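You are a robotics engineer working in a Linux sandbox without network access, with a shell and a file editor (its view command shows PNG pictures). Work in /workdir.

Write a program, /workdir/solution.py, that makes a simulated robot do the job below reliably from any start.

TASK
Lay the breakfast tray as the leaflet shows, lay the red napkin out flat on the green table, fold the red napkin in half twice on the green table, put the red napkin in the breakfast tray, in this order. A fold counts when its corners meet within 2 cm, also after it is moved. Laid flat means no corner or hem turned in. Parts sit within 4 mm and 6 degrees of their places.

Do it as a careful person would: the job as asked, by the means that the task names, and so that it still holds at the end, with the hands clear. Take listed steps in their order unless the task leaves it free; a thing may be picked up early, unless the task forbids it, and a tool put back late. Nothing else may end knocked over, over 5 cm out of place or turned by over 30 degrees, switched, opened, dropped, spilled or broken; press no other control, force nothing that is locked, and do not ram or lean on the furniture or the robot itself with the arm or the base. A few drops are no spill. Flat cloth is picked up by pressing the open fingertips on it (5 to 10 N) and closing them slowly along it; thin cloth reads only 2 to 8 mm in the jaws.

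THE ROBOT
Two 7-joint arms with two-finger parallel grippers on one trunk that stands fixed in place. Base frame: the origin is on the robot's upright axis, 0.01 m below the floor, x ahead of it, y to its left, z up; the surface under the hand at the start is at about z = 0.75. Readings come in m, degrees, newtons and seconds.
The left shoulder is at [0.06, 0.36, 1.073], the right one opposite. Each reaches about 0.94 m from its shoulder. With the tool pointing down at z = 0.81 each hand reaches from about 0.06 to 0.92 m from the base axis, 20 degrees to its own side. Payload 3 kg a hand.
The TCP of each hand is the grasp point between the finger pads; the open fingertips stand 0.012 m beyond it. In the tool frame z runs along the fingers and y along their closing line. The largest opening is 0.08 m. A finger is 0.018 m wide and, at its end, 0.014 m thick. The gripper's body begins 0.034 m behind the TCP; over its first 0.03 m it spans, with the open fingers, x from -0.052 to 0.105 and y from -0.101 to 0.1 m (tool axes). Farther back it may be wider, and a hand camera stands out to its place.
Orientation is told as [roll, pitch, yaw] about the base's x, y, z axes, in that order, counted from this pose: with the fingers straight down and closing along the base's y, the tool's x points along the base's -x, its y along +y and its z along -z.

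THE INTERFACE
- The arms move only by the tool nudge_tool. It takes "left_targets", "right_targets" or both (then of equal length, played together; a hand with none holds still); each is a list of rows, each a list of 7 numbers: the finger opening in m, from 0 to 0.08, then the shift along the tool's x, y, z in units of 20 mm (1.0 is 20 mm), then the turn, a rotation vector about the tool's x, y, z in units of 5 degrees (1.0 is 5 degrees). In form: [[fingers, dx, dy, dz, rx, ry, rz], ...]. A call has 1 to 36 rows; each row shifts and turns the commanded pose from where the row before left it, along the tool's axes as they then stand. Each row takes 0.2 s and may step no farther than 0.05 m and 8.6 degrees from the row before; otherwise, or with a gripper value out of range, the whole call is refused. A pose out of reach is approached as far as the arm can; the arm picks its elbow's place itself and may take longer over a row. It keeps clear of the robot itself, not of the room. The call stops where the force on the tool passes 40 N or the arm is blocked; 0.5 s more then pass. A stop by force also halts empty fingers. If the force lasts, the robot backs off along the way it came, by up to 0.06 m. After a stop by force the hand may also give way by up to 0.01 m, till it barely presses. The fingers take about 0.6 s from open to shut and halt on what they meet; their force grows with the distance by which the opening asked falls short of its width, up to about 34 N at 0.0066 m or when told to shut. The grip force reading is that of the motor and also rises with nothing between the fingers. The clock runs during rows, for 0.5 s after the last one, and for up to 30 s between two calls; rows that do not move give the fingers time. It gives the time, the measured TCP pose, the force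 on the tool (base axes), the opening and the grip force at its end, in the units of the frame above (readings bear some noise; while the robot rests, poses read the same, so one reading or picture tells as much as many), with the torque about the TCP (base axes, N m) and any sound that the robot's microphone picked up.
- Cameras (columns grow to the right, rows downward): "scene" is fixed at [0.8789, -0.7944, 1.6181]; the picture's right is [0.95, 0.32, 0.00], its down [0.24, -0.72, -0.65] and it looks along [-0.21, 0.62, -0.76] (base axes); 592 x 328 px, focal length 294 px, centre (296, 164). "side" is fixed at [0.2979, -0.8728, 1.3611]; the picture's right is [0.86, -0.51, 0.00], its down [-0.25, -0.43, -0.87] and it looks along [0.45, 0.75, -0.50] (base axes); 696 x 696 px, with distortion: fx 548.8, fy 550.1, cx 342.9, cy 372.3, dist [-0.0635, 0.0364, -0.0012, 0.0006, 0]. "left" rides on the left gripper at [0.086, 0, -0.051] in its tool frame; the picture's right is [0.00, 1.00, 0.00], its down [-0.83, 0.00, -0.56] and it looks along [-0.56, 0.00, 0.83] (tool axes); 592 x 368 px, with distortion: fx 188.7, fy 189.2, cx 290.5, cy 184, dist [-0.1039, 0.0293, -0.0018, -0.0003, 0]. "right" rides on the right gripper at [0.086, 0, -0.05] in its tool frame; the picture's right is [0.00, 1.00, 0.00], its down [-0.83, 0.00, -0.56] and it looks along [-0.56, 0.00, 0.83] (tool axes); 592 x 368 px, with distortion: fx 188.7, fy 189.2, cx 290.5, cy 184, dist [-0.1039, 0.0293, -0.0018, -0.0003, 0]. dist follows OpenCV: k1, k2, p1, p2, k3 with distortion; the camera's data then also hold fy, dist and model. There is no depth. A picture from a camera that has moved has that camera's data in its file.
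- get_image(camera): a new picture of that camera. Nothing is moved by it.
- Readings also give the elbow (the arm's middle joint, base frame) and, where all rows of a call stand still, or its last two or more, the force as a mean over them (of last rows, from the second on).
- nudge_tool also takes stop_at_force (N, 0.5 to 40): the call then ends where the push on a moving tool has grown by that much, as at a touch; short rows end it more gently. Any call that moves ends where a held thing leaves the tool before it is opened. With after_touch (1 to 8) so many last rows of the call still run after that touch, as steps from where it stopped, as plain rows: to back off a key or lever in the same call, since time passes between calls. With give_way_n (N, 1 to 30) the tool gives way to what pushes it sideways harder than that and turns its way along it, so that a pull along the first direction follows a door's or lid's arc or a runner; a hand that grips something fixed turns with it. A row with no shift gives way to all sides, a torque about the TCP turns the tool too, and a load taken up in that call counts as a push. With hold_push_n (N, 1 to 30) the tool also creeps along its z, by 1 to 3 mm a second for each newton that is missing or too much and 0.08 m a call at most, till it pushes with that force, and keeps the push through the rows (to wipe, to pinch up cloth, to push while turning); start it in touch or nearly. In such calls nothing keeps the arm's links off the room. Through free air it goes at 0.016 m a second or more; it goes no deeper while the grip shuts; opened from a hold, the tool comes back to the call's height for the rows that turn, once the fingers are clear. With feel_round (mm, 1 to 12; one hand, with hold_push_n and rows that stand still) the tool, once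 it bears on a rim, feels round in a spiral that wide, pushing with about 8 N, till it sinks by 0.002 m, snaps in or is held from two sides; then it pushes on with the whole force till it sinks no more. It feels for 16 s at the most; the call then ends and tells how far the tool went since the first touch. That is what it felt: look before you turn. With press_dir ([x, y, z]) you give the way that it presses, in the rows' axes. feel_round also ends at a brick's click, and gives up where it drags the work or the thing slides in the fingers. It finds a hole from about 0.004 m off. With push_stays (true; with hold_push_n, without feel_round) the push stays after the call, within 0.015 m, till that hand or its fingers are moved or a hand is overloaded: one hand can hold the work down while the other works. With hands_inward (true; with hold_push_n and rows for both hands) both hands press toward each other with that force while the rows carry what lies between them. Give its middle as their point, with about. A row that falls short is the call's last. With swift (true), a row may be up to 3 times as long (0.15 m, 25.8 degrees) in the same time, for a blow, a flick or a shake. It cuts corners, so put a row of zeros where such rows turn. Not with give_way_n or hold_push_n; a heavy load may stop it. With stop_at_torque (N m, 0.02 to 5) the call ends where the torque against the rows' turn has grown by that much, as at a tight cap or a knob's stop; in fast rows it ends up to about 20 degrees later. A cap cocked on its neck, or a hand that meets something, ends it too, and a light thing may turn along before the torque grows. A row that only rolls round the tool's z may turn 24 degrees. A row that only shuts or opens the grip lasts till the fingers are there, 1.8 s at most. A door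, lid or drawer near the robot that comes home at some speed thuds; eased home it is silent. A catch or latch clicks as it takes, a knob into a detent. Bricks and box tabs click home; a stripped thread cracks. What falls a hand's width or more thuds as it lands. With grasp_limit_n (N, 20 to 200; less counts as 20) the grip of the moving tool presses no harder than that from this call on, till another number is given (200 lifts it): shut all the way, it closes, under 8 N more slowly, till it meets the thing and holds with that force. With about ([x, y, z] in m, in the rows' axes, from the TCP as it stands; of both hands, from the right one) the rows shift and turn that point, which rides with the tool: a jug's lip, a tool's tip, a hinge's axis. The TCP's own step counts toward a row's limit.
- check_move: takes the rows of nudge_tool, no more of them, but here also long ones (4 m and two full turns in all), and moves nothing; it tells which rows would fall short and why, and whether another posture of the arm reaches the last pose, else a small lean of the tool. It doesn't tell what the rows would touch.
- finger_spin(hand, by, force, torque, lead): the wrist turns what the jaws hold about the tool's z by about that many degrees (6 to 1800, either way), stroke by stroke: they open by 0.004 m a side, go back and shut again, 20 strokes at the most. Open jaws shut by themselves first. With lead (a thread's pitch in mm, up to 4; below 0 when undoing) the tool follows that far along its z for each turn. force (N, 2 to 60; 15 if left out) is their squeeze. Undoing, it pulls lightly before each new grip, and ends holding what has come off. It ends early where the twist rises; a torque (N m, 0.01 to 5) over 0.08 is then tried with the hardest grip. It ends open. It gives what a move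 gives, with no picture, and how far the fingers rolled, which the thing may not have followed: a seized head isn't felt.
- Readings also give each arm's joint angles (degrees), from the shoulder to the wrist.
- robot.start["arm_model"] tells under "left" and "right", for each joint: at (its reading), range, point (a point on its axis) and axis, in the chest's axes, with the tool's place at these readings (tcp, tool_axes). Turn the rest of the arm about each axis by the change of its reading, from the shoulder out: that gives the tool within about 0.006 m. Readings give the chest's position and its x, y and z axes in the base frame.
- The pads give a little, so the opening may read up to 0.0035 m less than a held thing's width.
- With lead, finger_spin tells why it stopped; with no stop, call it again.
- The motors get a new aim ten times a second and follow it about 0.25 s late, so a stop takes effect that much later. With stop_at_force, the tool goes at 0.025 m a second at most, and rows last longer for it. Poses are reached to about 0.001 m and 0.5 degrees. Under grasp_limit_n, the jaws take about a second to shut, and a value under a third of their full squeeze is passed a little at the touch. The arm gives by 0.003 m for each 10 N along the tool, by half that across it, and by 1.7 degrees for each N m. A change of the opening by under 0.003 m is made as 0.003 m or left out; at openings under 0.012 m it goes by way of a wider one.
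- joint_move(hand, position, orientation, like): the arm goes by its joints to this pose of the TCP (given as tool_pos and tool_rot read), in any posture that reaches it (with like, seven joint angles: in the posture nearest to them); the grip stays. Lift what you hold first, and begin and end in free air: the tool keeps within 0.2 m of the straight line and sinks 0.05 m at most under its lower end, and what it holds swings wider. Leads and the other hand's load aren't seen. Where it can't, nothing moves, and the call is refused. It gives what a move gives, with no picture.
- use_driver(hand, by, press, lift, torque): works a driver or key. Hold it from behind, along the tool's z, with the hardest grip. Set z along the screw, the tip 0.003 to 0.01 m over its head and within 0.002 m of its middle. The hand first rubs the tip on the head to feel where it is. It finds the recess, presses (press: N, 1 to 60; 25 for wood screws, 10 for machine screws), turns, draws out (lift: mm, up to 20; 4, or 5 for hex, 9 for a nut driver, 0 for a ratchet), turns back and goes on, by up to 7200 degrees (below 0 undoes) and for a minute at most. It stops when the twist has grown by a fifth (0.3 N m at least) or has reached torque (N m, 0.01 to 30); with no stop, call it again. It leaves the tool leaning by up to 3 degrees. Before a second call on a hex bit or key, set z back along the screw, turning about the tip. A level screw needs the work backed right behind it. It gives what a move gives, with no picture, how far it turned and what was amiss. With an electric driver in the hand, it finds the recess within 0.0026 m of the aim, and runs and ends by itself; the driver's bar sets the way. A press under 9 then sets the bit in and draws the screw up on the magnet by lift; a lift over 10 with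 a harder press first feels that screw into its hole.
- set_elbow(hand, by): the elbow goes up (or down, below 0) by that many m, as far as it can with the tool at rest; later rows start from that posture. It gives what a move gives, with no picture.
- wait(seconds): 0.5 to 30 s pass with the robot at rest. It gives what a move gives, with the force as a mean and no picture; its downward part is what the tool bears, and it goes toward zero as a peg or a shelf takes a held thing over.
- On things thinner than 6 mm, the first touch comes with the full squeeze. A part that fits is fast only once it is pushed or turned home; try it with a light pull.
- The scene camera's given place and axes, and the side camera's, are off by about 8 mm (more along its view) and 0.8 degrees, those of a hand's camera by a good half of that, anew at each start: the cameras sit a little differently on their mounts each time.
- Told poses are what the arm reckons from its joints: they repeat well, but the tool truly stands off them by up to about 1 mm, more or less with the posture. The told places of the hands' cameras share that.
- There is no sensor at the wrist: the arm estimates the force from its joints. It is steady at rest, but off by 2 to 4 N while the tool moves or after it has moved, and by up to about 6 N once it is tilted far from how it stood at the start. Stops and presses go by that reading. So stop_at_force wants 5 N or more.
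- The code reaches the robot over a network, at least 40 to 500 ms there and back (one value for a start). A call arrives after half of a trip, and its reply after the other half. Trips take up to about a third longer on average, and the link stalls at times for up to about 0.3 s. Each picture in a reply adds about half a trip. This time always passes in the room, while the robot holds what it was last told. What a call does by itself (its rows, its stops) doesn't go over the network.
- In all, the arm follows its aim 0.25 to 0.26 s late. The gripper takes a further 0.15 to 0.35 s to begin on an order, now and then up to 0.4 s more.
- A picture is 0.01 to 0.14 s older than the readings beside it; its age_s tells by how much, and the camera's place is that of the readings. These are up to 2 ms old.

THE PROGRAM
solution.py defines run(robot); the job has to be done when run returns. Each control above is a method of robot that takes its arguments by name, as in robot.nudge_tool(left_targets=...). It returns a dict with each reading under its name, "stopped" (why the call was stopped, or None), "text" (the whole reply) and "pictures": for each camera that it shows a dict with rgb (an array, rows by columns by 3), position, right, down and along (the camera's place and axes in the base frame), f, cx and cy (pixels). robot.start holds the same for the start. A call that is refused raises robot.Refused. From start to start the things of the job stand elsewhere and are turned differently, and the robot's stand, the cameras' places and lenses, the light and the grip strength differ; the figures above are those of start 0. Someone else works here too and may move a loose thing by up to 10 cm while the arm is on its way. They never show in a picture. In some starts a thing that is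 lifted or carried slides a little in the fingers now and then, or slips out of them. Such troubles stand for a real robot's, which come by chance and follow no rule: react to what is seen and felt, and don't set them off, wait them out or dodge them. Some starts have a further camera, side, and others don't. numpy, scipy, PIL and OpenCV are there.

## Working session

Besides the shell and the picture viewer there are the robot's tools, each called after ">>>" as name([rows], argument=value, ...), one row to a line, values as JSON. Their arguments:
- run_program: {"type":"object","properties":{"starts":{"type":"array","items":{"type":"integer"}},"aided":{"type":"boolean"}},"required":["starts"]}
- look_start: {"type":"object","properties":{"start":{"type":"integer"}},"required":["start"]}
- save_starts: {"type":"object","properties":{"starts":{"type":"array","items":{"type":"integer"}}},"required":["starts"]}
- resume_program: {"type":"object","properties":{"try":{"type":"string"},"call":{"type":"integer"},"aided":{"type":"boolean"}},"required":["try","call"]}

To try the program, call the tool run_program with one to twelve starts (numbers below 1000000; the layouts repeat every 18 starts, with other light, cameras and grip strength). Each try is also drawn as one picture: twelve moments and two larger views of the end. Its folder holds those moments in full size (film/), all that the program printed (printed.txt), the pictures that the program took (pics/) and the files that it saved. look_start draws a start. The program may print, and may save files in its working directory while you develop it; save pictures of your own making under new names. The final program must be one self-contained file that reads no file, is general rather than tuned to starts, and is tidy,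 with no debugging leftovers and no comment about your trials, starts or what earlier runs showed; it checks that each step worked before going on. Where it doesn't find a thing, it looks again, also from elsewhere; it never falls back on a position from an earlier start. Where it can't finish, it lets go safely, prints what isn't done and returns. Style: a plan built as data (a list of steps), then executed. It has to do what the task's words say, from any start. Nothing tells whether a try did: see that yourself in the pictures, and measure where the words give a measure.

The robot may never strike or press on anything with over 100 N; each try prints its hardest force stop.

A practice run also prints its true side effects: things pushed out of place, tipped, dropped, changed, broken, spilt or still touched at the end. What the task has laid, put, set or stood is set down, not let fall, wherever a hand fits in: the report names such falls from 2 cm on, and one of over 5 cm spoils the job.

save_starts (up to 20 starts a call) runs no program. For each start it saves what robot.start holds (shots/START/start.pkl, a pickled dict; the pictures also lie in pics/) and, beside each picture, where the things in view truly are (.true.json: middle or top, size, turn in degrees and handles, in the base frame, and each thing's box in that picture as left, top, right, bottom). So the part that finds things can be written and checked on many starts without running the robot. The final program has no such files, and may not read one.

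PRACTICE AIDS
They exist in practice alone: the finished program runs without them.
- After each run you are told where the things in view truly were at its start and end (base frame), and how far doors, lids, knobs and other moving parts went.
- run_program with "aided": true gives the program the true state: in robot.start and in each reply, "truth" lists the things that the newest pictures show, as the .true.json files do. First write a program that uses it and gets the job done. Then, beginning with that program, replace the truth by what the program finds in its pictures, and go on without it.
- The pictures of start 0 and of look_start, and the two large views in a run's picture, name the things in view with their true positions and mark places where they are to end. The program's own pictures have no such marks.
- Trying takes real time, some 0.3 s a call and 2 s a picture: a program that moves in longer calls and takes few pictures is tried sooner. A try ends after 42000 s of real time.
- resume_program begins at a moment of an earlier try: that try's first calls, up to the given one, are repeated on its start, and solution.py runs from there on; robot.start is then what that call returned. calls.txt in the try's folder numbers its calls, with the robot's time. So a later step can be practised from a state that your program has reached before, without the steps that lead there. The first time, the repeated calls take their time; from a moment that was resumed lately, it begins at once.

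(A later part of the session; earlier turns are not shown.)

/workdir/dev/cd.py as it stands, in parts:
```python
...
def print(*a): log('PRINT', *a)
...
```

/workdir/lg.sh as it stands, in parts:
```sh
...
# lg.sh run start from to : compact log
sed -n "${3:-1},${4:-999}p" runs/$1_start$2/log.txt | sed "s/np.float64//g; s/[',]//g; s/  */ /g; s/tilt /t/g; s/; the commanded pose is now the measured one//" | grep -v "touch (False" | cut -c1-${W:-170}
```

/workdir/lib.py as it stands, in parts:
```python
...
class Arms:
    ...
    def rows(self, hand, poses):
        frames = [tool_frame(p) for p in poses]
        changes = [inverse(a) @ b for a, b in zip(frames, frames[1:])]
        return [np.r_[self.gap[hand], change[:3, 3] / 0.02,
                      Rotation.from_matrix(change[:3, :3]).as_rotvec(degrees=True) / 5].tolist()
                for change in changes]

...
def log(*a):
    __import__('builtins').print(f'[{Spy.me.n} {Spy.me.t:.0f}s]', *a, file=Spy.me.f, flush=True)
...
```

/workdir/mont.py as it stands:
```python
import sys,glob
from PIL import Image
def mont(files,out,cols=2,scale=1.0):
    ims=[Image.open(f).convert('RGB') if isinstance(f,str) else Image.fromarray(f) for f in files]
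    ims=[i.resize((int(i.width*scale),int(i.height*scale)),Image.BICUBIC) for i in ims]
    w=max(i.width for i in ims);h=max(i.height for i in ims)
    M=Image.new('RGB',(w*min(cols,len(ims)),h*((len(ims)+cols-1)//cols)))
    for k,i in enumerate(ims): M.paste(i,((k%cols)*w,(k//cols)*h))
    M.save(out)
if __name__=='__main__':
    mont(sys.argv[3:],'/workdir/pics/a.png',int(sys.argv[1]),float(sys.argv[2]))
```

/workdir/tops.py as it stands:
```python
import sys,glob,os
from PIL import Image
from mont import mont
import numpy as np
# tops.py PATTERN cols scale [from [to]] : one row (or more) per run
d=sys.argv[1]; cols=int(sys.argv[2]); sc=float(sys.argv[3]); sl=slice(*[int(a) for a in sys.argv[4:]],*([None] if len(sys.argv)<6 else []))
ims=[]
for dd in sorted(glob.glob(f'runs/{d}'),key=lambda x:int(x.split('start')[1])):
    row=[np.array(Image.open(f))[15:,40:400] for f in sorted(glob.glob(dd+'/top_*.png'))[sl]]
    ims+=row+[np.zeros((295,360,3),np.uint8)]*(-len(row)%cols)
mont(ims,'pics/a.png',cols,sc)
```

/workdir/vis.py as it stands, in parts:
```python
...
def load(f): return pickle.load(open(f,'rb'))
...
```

View /workdir/pics/a.png

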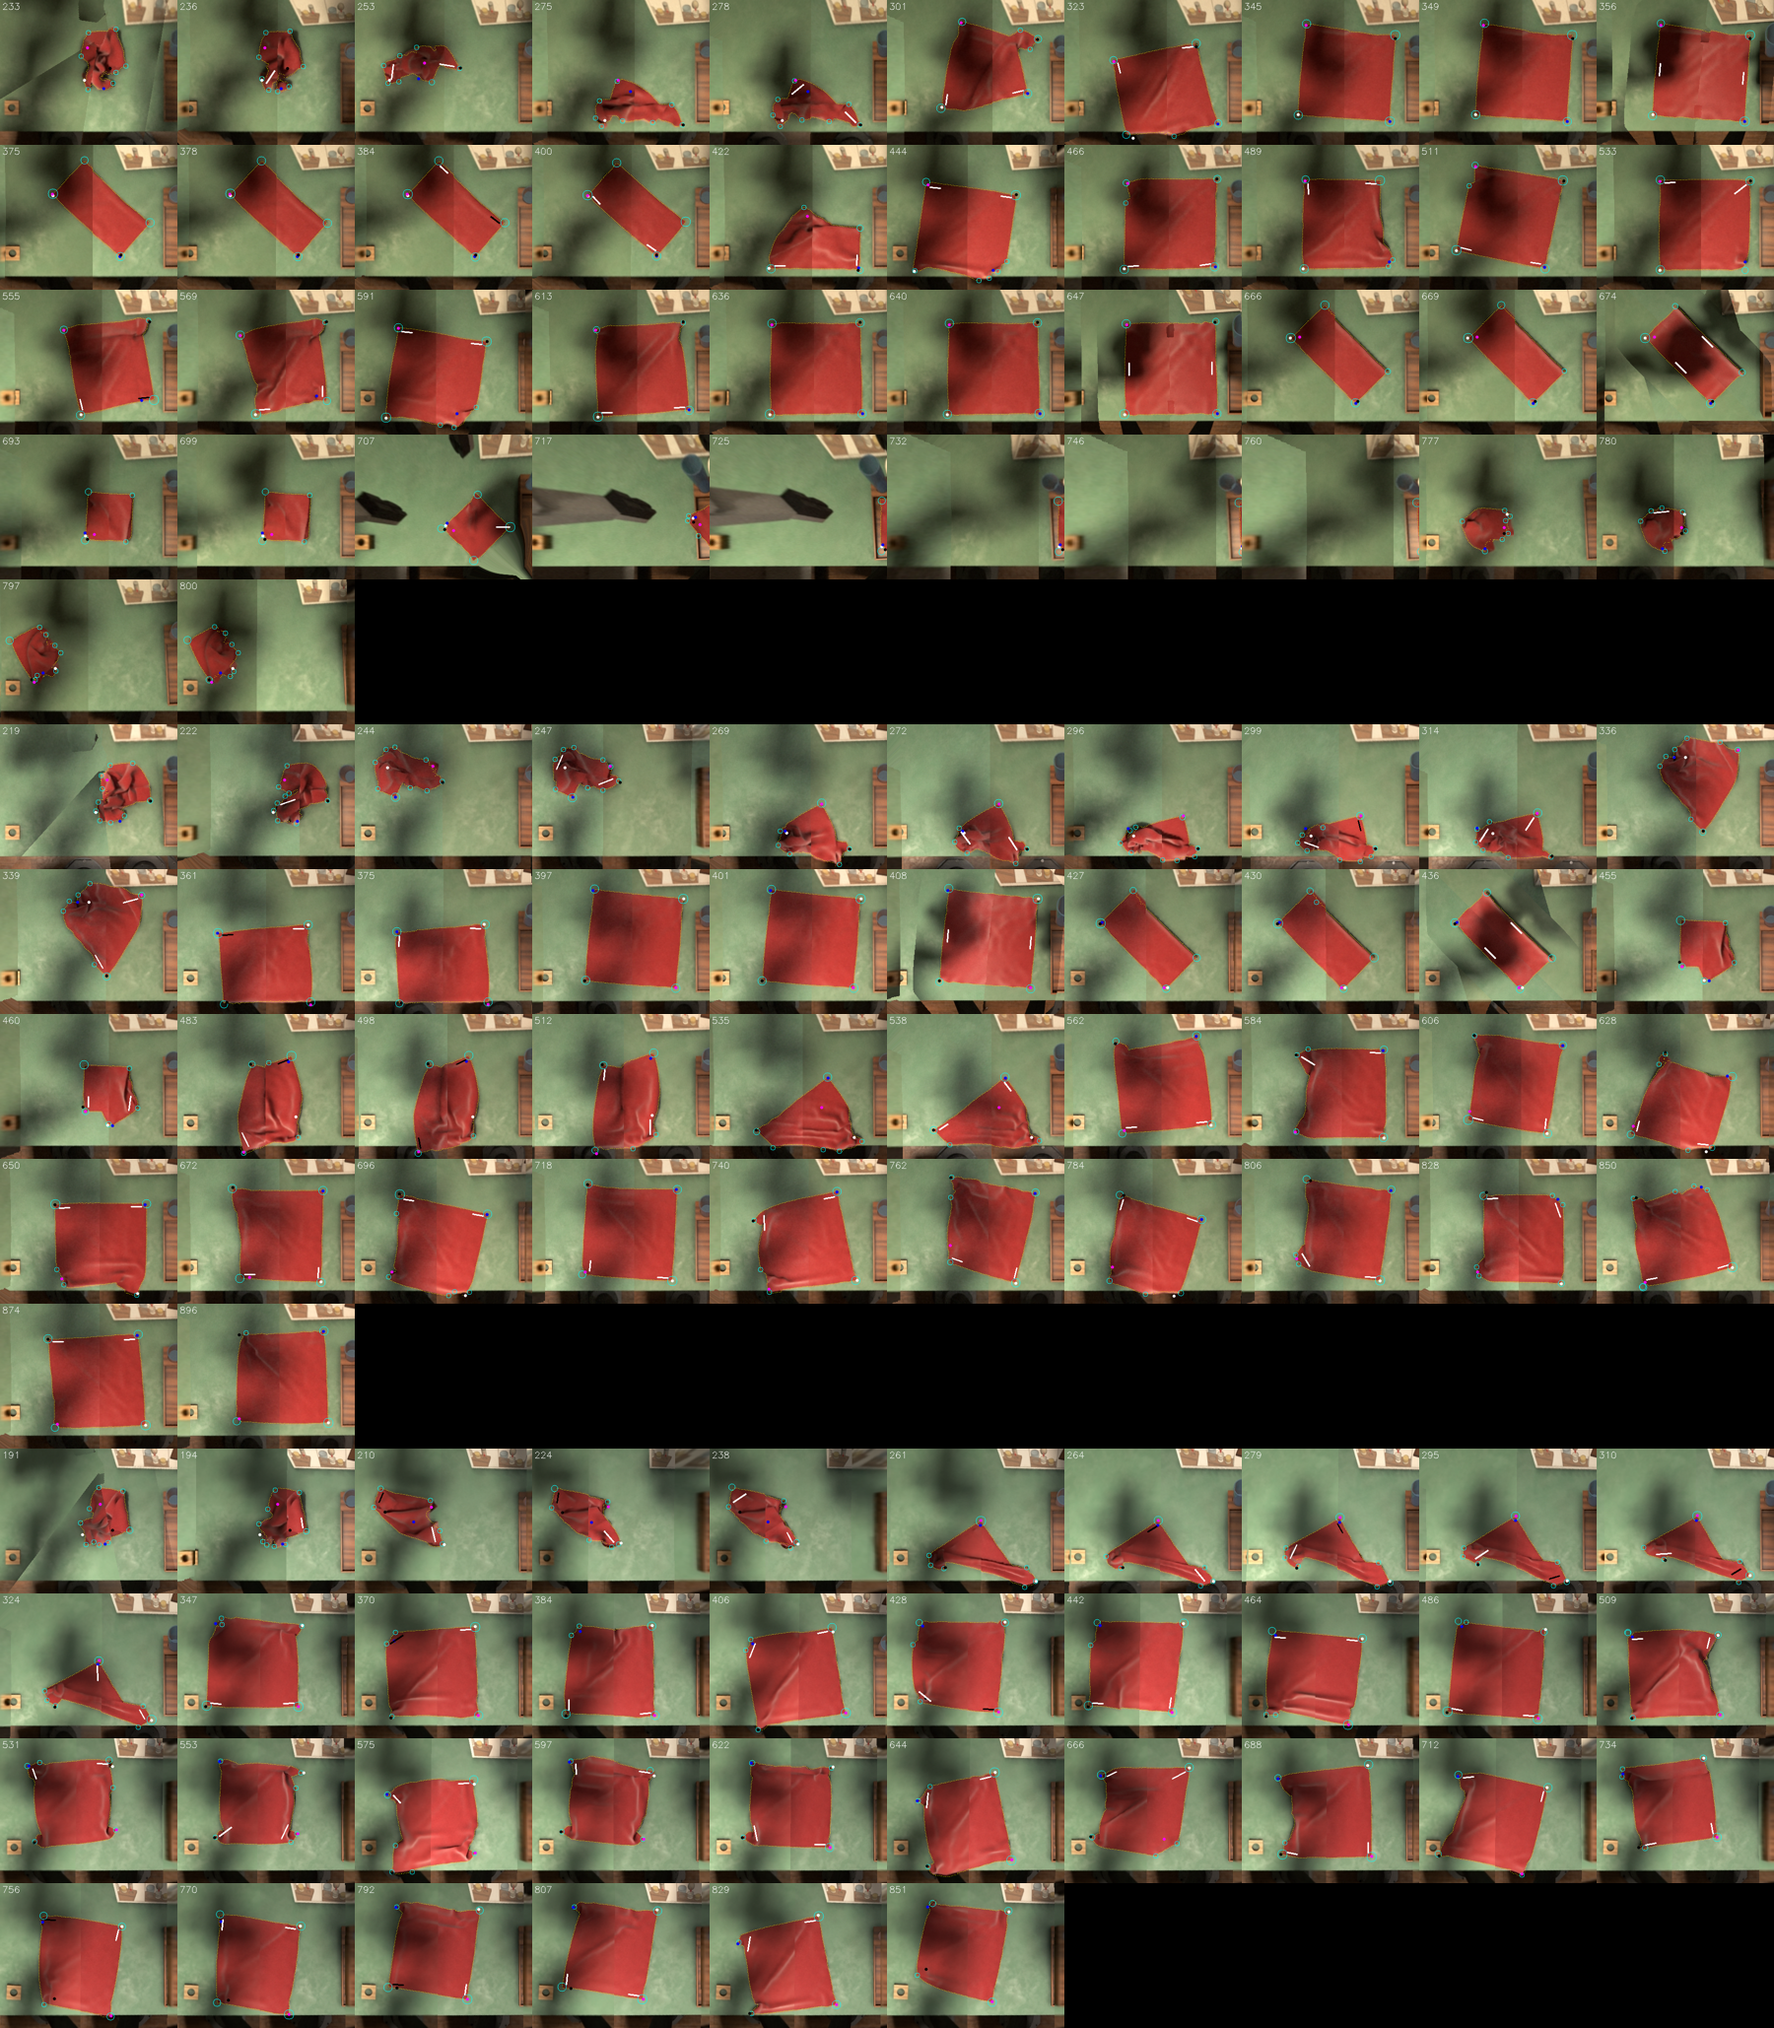

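```bash
cd /workdir && cat > t7.py <<'E'
"""fold errors by stage: corner differences (front minus back) in the lift frame"""
import sys,glob,re,ast,numpy as np
for d in sorted(glob.glob(f'runs/{sys.argv[1]}_*'),key=lambda x:int(x.split('start')[1])):
    cur=None
    for l in open(d+'/log.txt'):
        m=re.search(r'\[\[.*?\]\]',l)
        if '] FOLD ' in l: cur=l.strip(); P=None; rows=[]
        elif cur and 'FOLDED' in l:
            if rows: print(d.split('_')[1],cur,l.split('FOLDED')[1].strip()); print('\n'.join(rows))
            cur=None
        elif cur and 'PINCH' in l: cur+=' '+l.split()[3]+l.split()[6]
        elif cur and m and 'sheet' not in l:
            c=np.array(ast.literal_eval(m.group(0))); k=l.split()[2][:5]
            if P is None:
                f=np.argsort(-c[:,0]); P=[sorted(f[:2],key=lambda i:-c[i,1]),sorted(f[2:],key=lambda i:-c[i,1])] if 'FOLD 1' in cur else [sorted(f[:2],key=lambda i:c[i,2]),sorted(f[2:],key=lambda i:c[i,2])]
            a,b=c[P[0]],c[P[1]]
            if 'FOLD 1' in cur:
                v=(a*[1,1,1]-b*[-1,1,1]) if k in('look_','F1','HALF') else a-b
                rows.append(f'   {k:5} '+' '.join(str(x.tolist()) for x in v).replace(',',''))
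            else: rows.append(f'   {k:5} '+' '.join(str(x.tolist()) for x in [*a,*b]).replace(',',''))
E
python3 t7.py 042 | awk '/^start/{print ""; printf "%s\n", $0; next}{printf "%s |", $0}' | sed 's/   */ /g'
```

```text
start2 [346 777s] FOLD 1 0.05 9 l2.3 r2.3 [370, 369, 12, 8, 375, 373]
 look_ [-4 5 4] [-11 13 -1] | F1 [-4 -3 3] [-35 7 -1] | HALF [-4 7 2] [-10 16 -1] | HANG [24 6 2] [11 1 -3] | lay [3 5 -9] [7 2 -1] | push_ [4 5 -10] [8 1 -1] |
start2 [637 1527s] FOLD 1 0.05 9 l2.3 r2.0 [376, 376, 38, 11, 353, 352]
 look_ [-5 -12 10] [1 7 0] | F1 [-4 -7 11] [2 -2 0] | HALF [-9 -8 11] [0 4 0] | HANG [19 -8 7] [2 2 0] | lay [29 -25 0] [12 1 0] | push_ [29 -25 0] [12 0 0] |
start2 [666 1589s] FOLD 2 0.06 9 l2.3 r3.2 [12, 17, 37, 28, 39, 35]
 look_ [190 95 0] [165 65 0] [-186 95 0] [-186 84 0] | F1 [164 96 0] [145 66 0] [-134 95 0] [-166 78 3] | HALF [145 96 0] [127 65 0] [-113 99 0] [-146 82 3] | HANG [23 98 35] [2 71 38] [-32 95 60] [-29 79 36] | lay [-145 104 0] [-140 66 3] [-131 105 0] [-159 96 2] | push_ [-187 103 0] [-181 67 3] [-175 105 0] [-201 95 2] |
start4 [398 792s] FOLD 1 0.05 9 l2.1 r2.1 [376, 377, 17, 10, 366, 368]
 look_ [-4 -1 4] [-1 -1 -2] | F1 [0 -3 2] [2 -6 -6] | HALF [-3 -3 3] [1 -1 -5] | HANG [10 -5 2] [13 -7 0] | lay [10 -1 0] [11 -9 -9] | push_ [10 -1 0] [10 -10 -9] |
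start4 [427 852s] FOLD 2 0.06 5 l2.1 r3.2 [20, 126, 108, 144, 126, 21]
 look_ [188 92 1] [186 82 1] [-189 84 1] [-180 94 10] | F1 [165 91 4] [172 79 1] [-177 71 1] [-161 85 11] | HALF [147 89 3] [154 77 1] [-162 68 1] [-145 82 11] | HANG [20 87 30] [24 -32 1] [-55 10 1] [-6 82 30] | lay [-140 96 4] [-215 -26 1] [-213 -6 3] [-163 85 10] | push_ [-179 96 5] [-256 -25 1] [-254 -5 3] [-197 86 11] |
start9 [568 1182s] FOLD 1 0.05 9 l2.4 r2.4 [362, 380, 9, 25, 354, 373]
 look_ [5 -11 -2] [3 -14 -18] | F1 [8 -13 -2] [5 -24 -18] | HALF [1 -7 -2] [4 -16 -18] | HANG [6 -4 1] [23 -18 -3] | lay [-3 -8 -3] [3 -19 -17] | push_ [-3 -8 -3] [3 -19 -17] |
start9 [631 1308s] FOLD 1 0.05 9 l2.4 r2.4 [363, 370, 10, 16, 367, 374]
 look_ [-1 1 -1] [3 -7 -10] | F1 [0 4 -1] [-1 -7 -9] | HALF [-4 7 0] [-2 -6 -9] | HANG [4 3 0] [9 -3 -2] | lay [6 5 -6] [5 -8 -13] | push_ [6 5 -6] [5 -8 -13] |
start10 [574 1266s] FOLD 1 0.05 9 l2.0 r2.0 [9, 373, 370, 369, 366, 10]
 look_ [5 -5 -12] [2 -11 0] | F1 [-2 -4 -10] [2 -6 1] | HALF [4 -3 -10] [1 -3 1] | HANG [5 -5 0] [2 -5 -2] | lay [7 -3 -7] [9 -3 0] | push_ [6 -4 -6] [9 -3 0] |
start13 [461 961s] FOLD 1 0.05 9 l2.2 r2.2 [12, 366, 363, 373, 370, 7]
 look_ [11 4 0] [-2 4 2] | F1 [6 7 -5] [-4 -2 2] | HALF [10 4 -5] [-2 -4 2] | HANG [10 3 -8] [9 -1 3] | lay [-2 3 -5] [9 -6 0] | push_ [-2 3 -6] [10 -7 0] |
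start13 [490 1014s] FOLD 2 0.08 5 l3.5 r2.9 [11, 9, 20, 17, 31, 19]
 look_ [187 94 1] [184 91 7] [-180 92 1] [-187 81 1] | F1 [144 97 2] [140 91 7] [-142 87 1] [-150 79 1] | HALF [124 96 2] [120 90 7] [-115 91 1] [-123 82 1] | HANG [4 90 46] [25 82 56] [-14 89 54] [-12 77 46] | lay [-141 94 1] [-121 94 1] [-142 92 2] [-150 83 1] | push_ [-178 81 1] [-159 84 1] [-176 73 4] [-184 65 3] |
```

```bash
cd /workdir
grep -B4 -m1 "fell short" runs/042_start12/log.txt | cut -c1-330; echo; grep -h -B1 "SETBACK.*fell short" runs/042_start{9,10,13}/log.txt | grep -v "^--" | cut -c1-250 | sed 's/np.float64//g' | awk 'NR<=22'; cat t6.py
```

```text
[196 342s] is_possible True
[200 356s]   ! nudge_tool ['left hand out of reach, approached as far as the arm can: row 9 (row 9: the arm would meet the other arm; short by 0.01 m and 0.0 degrees)']
[200 356s] PINCH l gap 0.06 59.8 [-179, 117] yaw -66 lean 0 sw 0
[200 356s] PINCH r gap 0.06 59.9 [-59, -4] yaw 124 lean 0 sw 1
[200 356s] PRINT lay the napkin out flat: the arm fell short

[706 1466s] stretch 0.297
[708 1471s] SETBACK in lay the arm fell short
[224 370s] stretch 0.235
[226 374s] SETBACK in lay the arm fell short
[245 432s] stretch 0.238
[247 436s] SETBACK in lay the arm fell short
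[293 553s] stretch 0.292
[295 557s] SETBACK in lay the arm fell short
[339 665s] stretch 0.276
[341 670s] SETBACK in lay the arm fell short
[360 731s] stretch 0.305
[362 735s] SETBACK in lay the arm fell short
[381 786s] stretch 0.244
[383 790s] SETBACK in lay the arm fell short
[623 1352s] stretch 0.259
[625 1356s] SETBACK in lay the arm fell short
[716 1563s] stretch 0.298
[718 1568s] SETBACK in lay the arm fell short
import pickle,sys,numpy as np
D=pickle.load(open(f'runs/{sys.argv[1]}/data.pkl','rb'))
src=D['joints'] if 'joints' in D else [(n,p['read']) for n,p in D['pics'].items() if p['cam']=='left']
for n,r in src:
    if not int(sys.argv[2])<=n<=int(sys.argv[3]): continue
    o=[]
    for h,s in (('left',1),('right',-1)):
        sh=np.array([.06,.36*s,1.073]); d=np.array(r[h+'_tool_pos'])-sh; u=np.array([-d[1],d[0],0])/np.hypot(*d[:2])
        o.append(f"r{np.hypot(*d[:2])*100:.0f} y{r[h+'_tool_rot'][2]:.0f} sw{s*(np.array(r[h+'_elbow'])-sh)@u*100:.0f} "+' '.join(f'{a:.0f}' for a in r[h+'_joint angles']))
    print(n,' | '.join(o))
```

```bash
cd /workdir && python3 t6.py 042_start10 217 227; echo; python3 t6.py 042_start13 714 718; echo; python3 t6.py 042_start9 704 708; sed -n '225,227p' runs/042_start10/calls.txt | cut -c1-200; grep -h " ! " runs/042_start{9,10,13}/log.txt | grep -v "has grown\|left the tool" | sed 's/^\[[0-9]* [0-9]*s\] *//; s/[0-9.]\+/N/g' | cut -c1-200 | sort | uniq -c | sort -rn | head; python3 - <<'E'
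import pickle
D=pickle.load(open('shots/0/start.pkl','rb'))
for j in D['arm_model']['left']['joints'] if 'joints' in D['arm_model']['left'] else D['arm_model']['left']: print(j)
E
python3 tops.py '042_start[19]*' 10 0.45
```

```text
217 r56 y-88 sw5 -3 32 18 124 -21 28 -57 | r60 y32 sw4 28 35 13 115 -15 31 20
218 r56 y-88 sw6 -1 36 16 122 -24 24 -55 | r60 y32 sw4 30 40 12 114 -16 28 21
219 r53 y-88 sw6 -1 34 16 128 -24 20 -53 | r60 y32 sw4 27 40 11 114 -16 27 18
220 r53 y-88 sw6 -1 33 16 128 -24 21 -53 | r59 y31 sw4 26 39 12 115 -16 28 18
221 r49 y-52 sw-3 -12 -13 27 119 6 74 -40 | r68 y67 sw3 21 24 21 74 -9 83 -26
222 r49 y-52 sw-3 -11 -13 26 119 6 74 -40 | r68 y67 sw3 21 24 21 75 -8 83 -26
223 r49 y-52 sw-3 -12 -13 23 119 5 74 -44 | r65 y67 sw2 18 17 21 84 -6 80 -29
224 r52 y-52 sw-2 -12 -8 23 114 3 73 -43 | r63 y67 sw2 18 13 22 90 -5 78 -28
225 r52 y-52 sw-2 -12 -8 22 114 3 73 -43 | r62 y68 sw2 18 13 22 90 -5 78 -28
226 r75 y-52 sw3 -3 40 21 56 -11 84 -38 | r81 y69 sw2 16 41 16 60 -13 61 -36
227 r75 y-52 sw3 -3 40 21 56 -11 84 -38 | r81 y69 sw2 16 41 16 60 -12 61 -36

714 r56 y-88 sw-0 13 0 -0 105 -0 75 -75 | r61 y5 sw3 -1 11 34 93 -6 78 29
715 r56 y-88 sw0 12 -1 -1 106 -0 75 -76 | r61 y6 sw2 -1 10 34 94 -6 78 28
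716 r54 y-87 sw0 13 -4 -0 110 0 74 -75 | r63 y6 sw3 0 14 34 89 -8 79 29
717 r53 y-87 sw0 13 -5 -0 110 0 74 -75 | r62 y6 sw3 0 14 34 89 -8 79 29
718 r76 y-88 sw-0 8 37 -2 60 1 75 -81 | r85 y3 sw4 7 45 26 58 -23 52 26

704 r49 y-0 sw-1 19 -14 6 122 1 72 25 | r55 y94 sw-0 7 -2 17 109 0 73 -70
705 r48 y-0 sw-1 18 -14 6 122 1 72 23 | r54 y94 sw-0 7 -3 16 111 1 72 -72
706 r50 y0 sw-1 18 -11 5 119 1 72 23 | r53 y94 sw-1 7 -6 17 113 2 73 -71
707 r50 y0 sw-1 18 -11 6 118 1 73 23 | r53 y95 sw-1 8 -7 16 113 2 73 -71
708 r70 y0 sw-0 9 29 0 72 -0 79 10 | r78 y94 sw2 14 39 15 60 -10 71 -67
225 371.1 s nudge_tool
226 374.1 s nudge_tool
227 375.7 s wait
     41 ! nudge_tool ['left hand out of reach, approached as far as the arm can: row N (row N: joint N at its end (N is at the shoulder); short by N m and N degrees)', 'right hand out of reach, approached as 
      3 ! nudge_tool ['right hand out of reach, approached as far as the arm can: row N (row N: the arm is stretched; short by N m and N degrees)']
      3 ! nudge_tool ['left hand out of reach, approached as far as the arm can: row N (row N: the arm would meet the other arm; short by N m and N degrees)']
      2 ! nudge_tool ['stopped in row N (left hand): the force on the tool passed its limit at N N (the readings are from after the stop); the commanded pose is now the measured one']
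      1 ! nudge_tool ['stopped in row N (right hand): the force on the tool passed its limit at N N (the readings are from after the stop); the commanded pose is now the measured one']
at
range
point
axis
slides
tcp
tool_axes
```

View /workdir/pics/a.png

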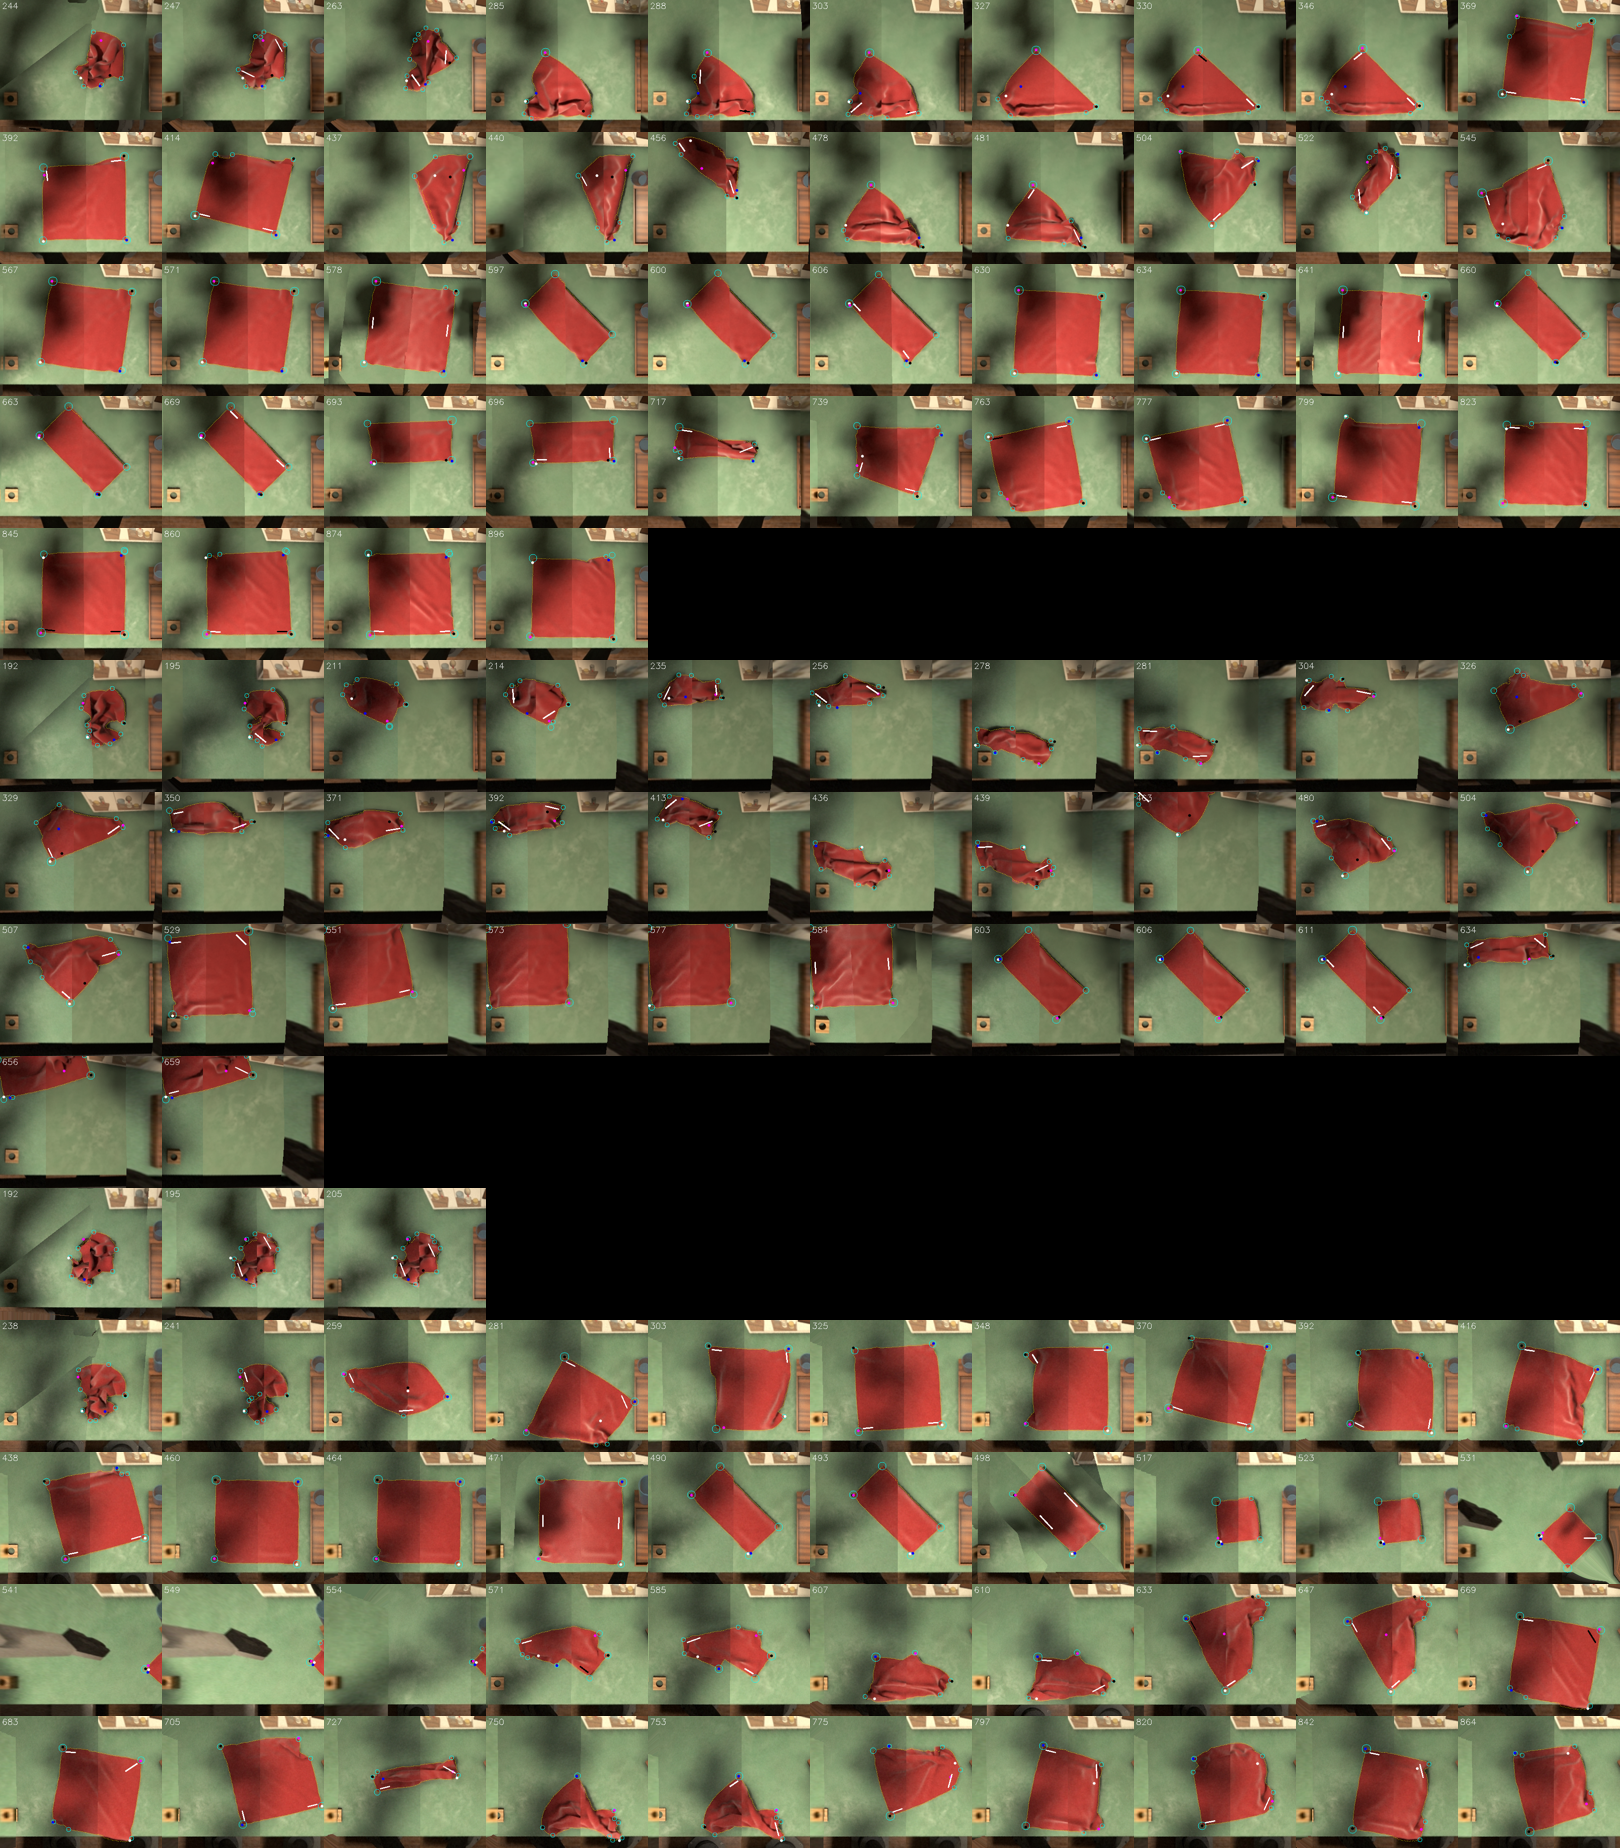

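```bash
cd /workdir && grep -h -m2 "at its end" runs/042_start10/log.txt | cut -c1-330; python3 - <<'E'
import pickle,numpy as np
D=pickle.load(open('shots/0/start.pkl','rb'))
m=D['arm_model']['left']
for k in m: print(k,np.round(m[k],3).tolist())
for s in ('034_start7','042_start13','042_start9','042_start4'):
    D=pickle.load(open(f'runs/{s}/data.pkl','rb')); print(s,D['table'][:3,3].round(3),np.degrees(np.arctan2(D['table'][1,0],D['table'][0,0])).round())
E
grep sheet runs/034_start7/log.txt | cut -c1-60 | tail -12 | head -6; head -12 dev/e7.py | cut -c1-200; tail -8 dev/e7.py | cut -c1-200
```

```text
[679 1494s]   ! nudge_tool ['left hand out of reach, approached as far as the arm can: row 3 (row 3: joint 4 at its end (1 is at the shoulder); short by 0.015 m and 0.0 degrees)', 'right hand out of reach, approached as far as the arm can: row 3 (row 3: joint 4 at its end (1 is at the s
[681 1498s]   ! nudge_tool ['left hand out of reach, approached as far as the arm can: row 1 (row 1: joint 4 at its end (1 is at the shoulder); short by 0.019 m and 0.0 degrees)', 'right hand out of reach, approached as far as the arm can: row 1 (row 1: joint 4 at its end (1 is at the s
at [5.17, 4.04, 4.05, 125.4, -0.41, 50.7, 9.5]
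range [[-164.0, 164.0], [-99.0, 99.0], [-164.0, 164.0], [6.0, 174.0], [-164.0, 164.0], [-33.0, 179.0], [-209.0, 119.0]]
point [[0.06, 0.36, 0.0], [0.06, 0.36, 0.0], [0.082, 0.358, 0.315], [0.163, 0.345, 0.309], [0.508, 0.288, 0.129], [0.508, 0.288, 0.129], [0.594, 0.274, 0.022]]
axis [[0.0, 0.0, -1.0], [0.09, 0.996, 0.0], [-0.07, 0.006, -0.998], [0.16, 0.987, -0.005], [-0.762, 0.127, 0.635], [0.165, 0.986, 0.001], [0.002, -0.001, 1.0]]
[259 499s] sheet [343 342 355 352] 13 ([[-206, 65, 2], [-218
[282 556s] sheet [338 366 355 347] 8 ([[-320, 24, 5], [-294,
[305 613s] sheet [364 359 364 365] 9 ([[-225, 52, 3], [-208,
[309 616s] sheet [364 359 363 365] 9 ([[-225, 52, 3], [-208,
[313 620s] sheet [364 360 365 366] 10 ([[-225, 52, 3], [-208
[338 663s] sheet [188 370 185 376] 5 ([[-261, 70, 5], [-3, 3
import json
def variant():
    q = json.load(open('/workdir/dev/queue.json')); json.dump(q[1:], open('/workdir/dev/queue.json', 'w')); log('VARIANT', q[0]); return q[0]
def inframe(f): return (placed(inverse(f), own()) * 1e3).round().astype(int).tolist()
def squeeze(b, pinches, push, rows=12, to=0.0):
    b.arms.jaws(dict.fromkeys(pinches, to), rows, 7, {h: p.still * p.gap / 2 for h, p in pinches.items()}, hold_push_n=push, grasp_limit_n=FIRM)
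def transport(b, P):
    arms = b.arms
    bed = b.tray @ level_frame([TRAY_BED[0], 0, 0], -90)
    packet, length = packet_frame(b, look_at_napkin(b))
    waiting = bed @ level_frame([-TRAY_HALF[1] - 0.04 - length / 2, 0, 0])
    slide = Lift(b, {"right": Pinch(pose(placed(packet, [0.03, 0, FINGERTIP]), b.crease + 180), OPEN, 0)}, b.crease)
        arms.go('right', at(-.12, .26, P['tip']), at(-.09, .22, P['tip']), at(.08, .08, P['tip'] / 2), at(.2, .028, 0.1), speed=.08); shot(b, 'side'); log('F2c', inframe(ref), rel())
        arms.jaws({'right': .03}, 3); arms.go('right', at(.24, .03, .1), at(.24, .1, .1), speed=.06); log('F3', rel())
        arms.gap['right'] = OPEN; arms.go('right', at(.1, .2, .1)); shot(b, 'right')
        return
    lift.lay(lane, fold.drape, 0.08); log('F2c', inlift(lift), gaps(b)); lift.push_over(); b.crease = lane[3]; log('F3', rel())
    if 'tg' in P: transport(b, P)
    if 'cg' in P: by_corner(b, P)
run = spied(run)Traceback (most recent call last):
  File "<stdin>", line 4, in <module>
    return _wrapfunc(a, 'round', decimals=decimals, out=out)
    return _wrapit(obj, method, *args, **kwds)
    result = getattr(arr, method)(*args, **kwds)
numpy._core._exceptions._UFuncOutputCastingError: Cannot cast ufunc 'multiply' output from dtype('float64') to dtype('bool') with casting rule 'same_kind'
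```

```bash
cd /workdir && python3 - <<'E'
import pickle,numpy as np
for s in ('034_start7','042_start13','042_start9','042_start4','042_start10'):
    D=pickle.load(open(f'runs/{s}/data.pkl','rb')); print(s,D['table'][:3,3].round(3),np.degrees(np.arctan2(D['table'][1,0],D['table'][0,0])).round())
for n,r in D['joints']:
    if n in (225,226,227,678,679): print(n,[r[h+k] for h in ('left','right') for k in ('_tool_pos','_tool_rot')],r['left_joint angles'])
E
grep -E "^\[22[5-7] " runs/042_start10/log.txt | cut -c1-300
```

```text
034_start7 [ 0.659 -0.132  0.749] 2.0
042_start13 [0.724 0.065 0.743] 4.0
042_start9 [ 0.651 -0.061  0.732] 4.0
042_start4 [ 0.746 -0.027  0.732] -6.0
042_start10 [ 0.562 -0.144  0.738] -2.0
225 [[0.5661, 0.2492, 1.1638], [0.7, -0.5, -52.5], [0.5586, 0.0165, 1.1647], [-0.5, -0.5, 67.5]] [-11.5, -8.3, 22.4, 114.1, 3.1, 73.0, -42.7]
226 [[0.7947, 0.235, 1.1152], [-0.5, -2.8, -52.3], [0.791, -0.0058, 1.1142], [-13.6, -15.0, 68.6]] [-2.7, 40.1, 20.6, 55.8, -11.0, 84.2, -38.2]
227 [[0.7947, 0.2352, 1.1147], [-0.6, -2.8, -52.3], [0.7903, -0.0056, 1.1143], [-13.5, -15.0, 68.6]] [-2.7, 40.1, 20.6, 55.8, -11.0, 84.2, -38.2]
678 [[0.3142, 0.2761, 0.7637], [1.0, 0.2, -1.4], [0.2788, -0.2129, 0.7528], [0.3, -0.2, -42.9]] [23.6, 12.8, -4.5, 174.8, -0.6, -7.1, 18.3]
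679 [[0.3137, 0.2766, 0.7922], [0.6, 0.2, -1.5], [0.279, -0.2135, 0.7912], [-0.1, 0.0, -42.7]] [-13.6, 4.7, 17.9, 173.9, -47.6, 2.8, 50.3]
[226 374s] SETBACK in lay the arm fell short
[226 374s] PRINT lay the napkin out flat: the arm fell short
```

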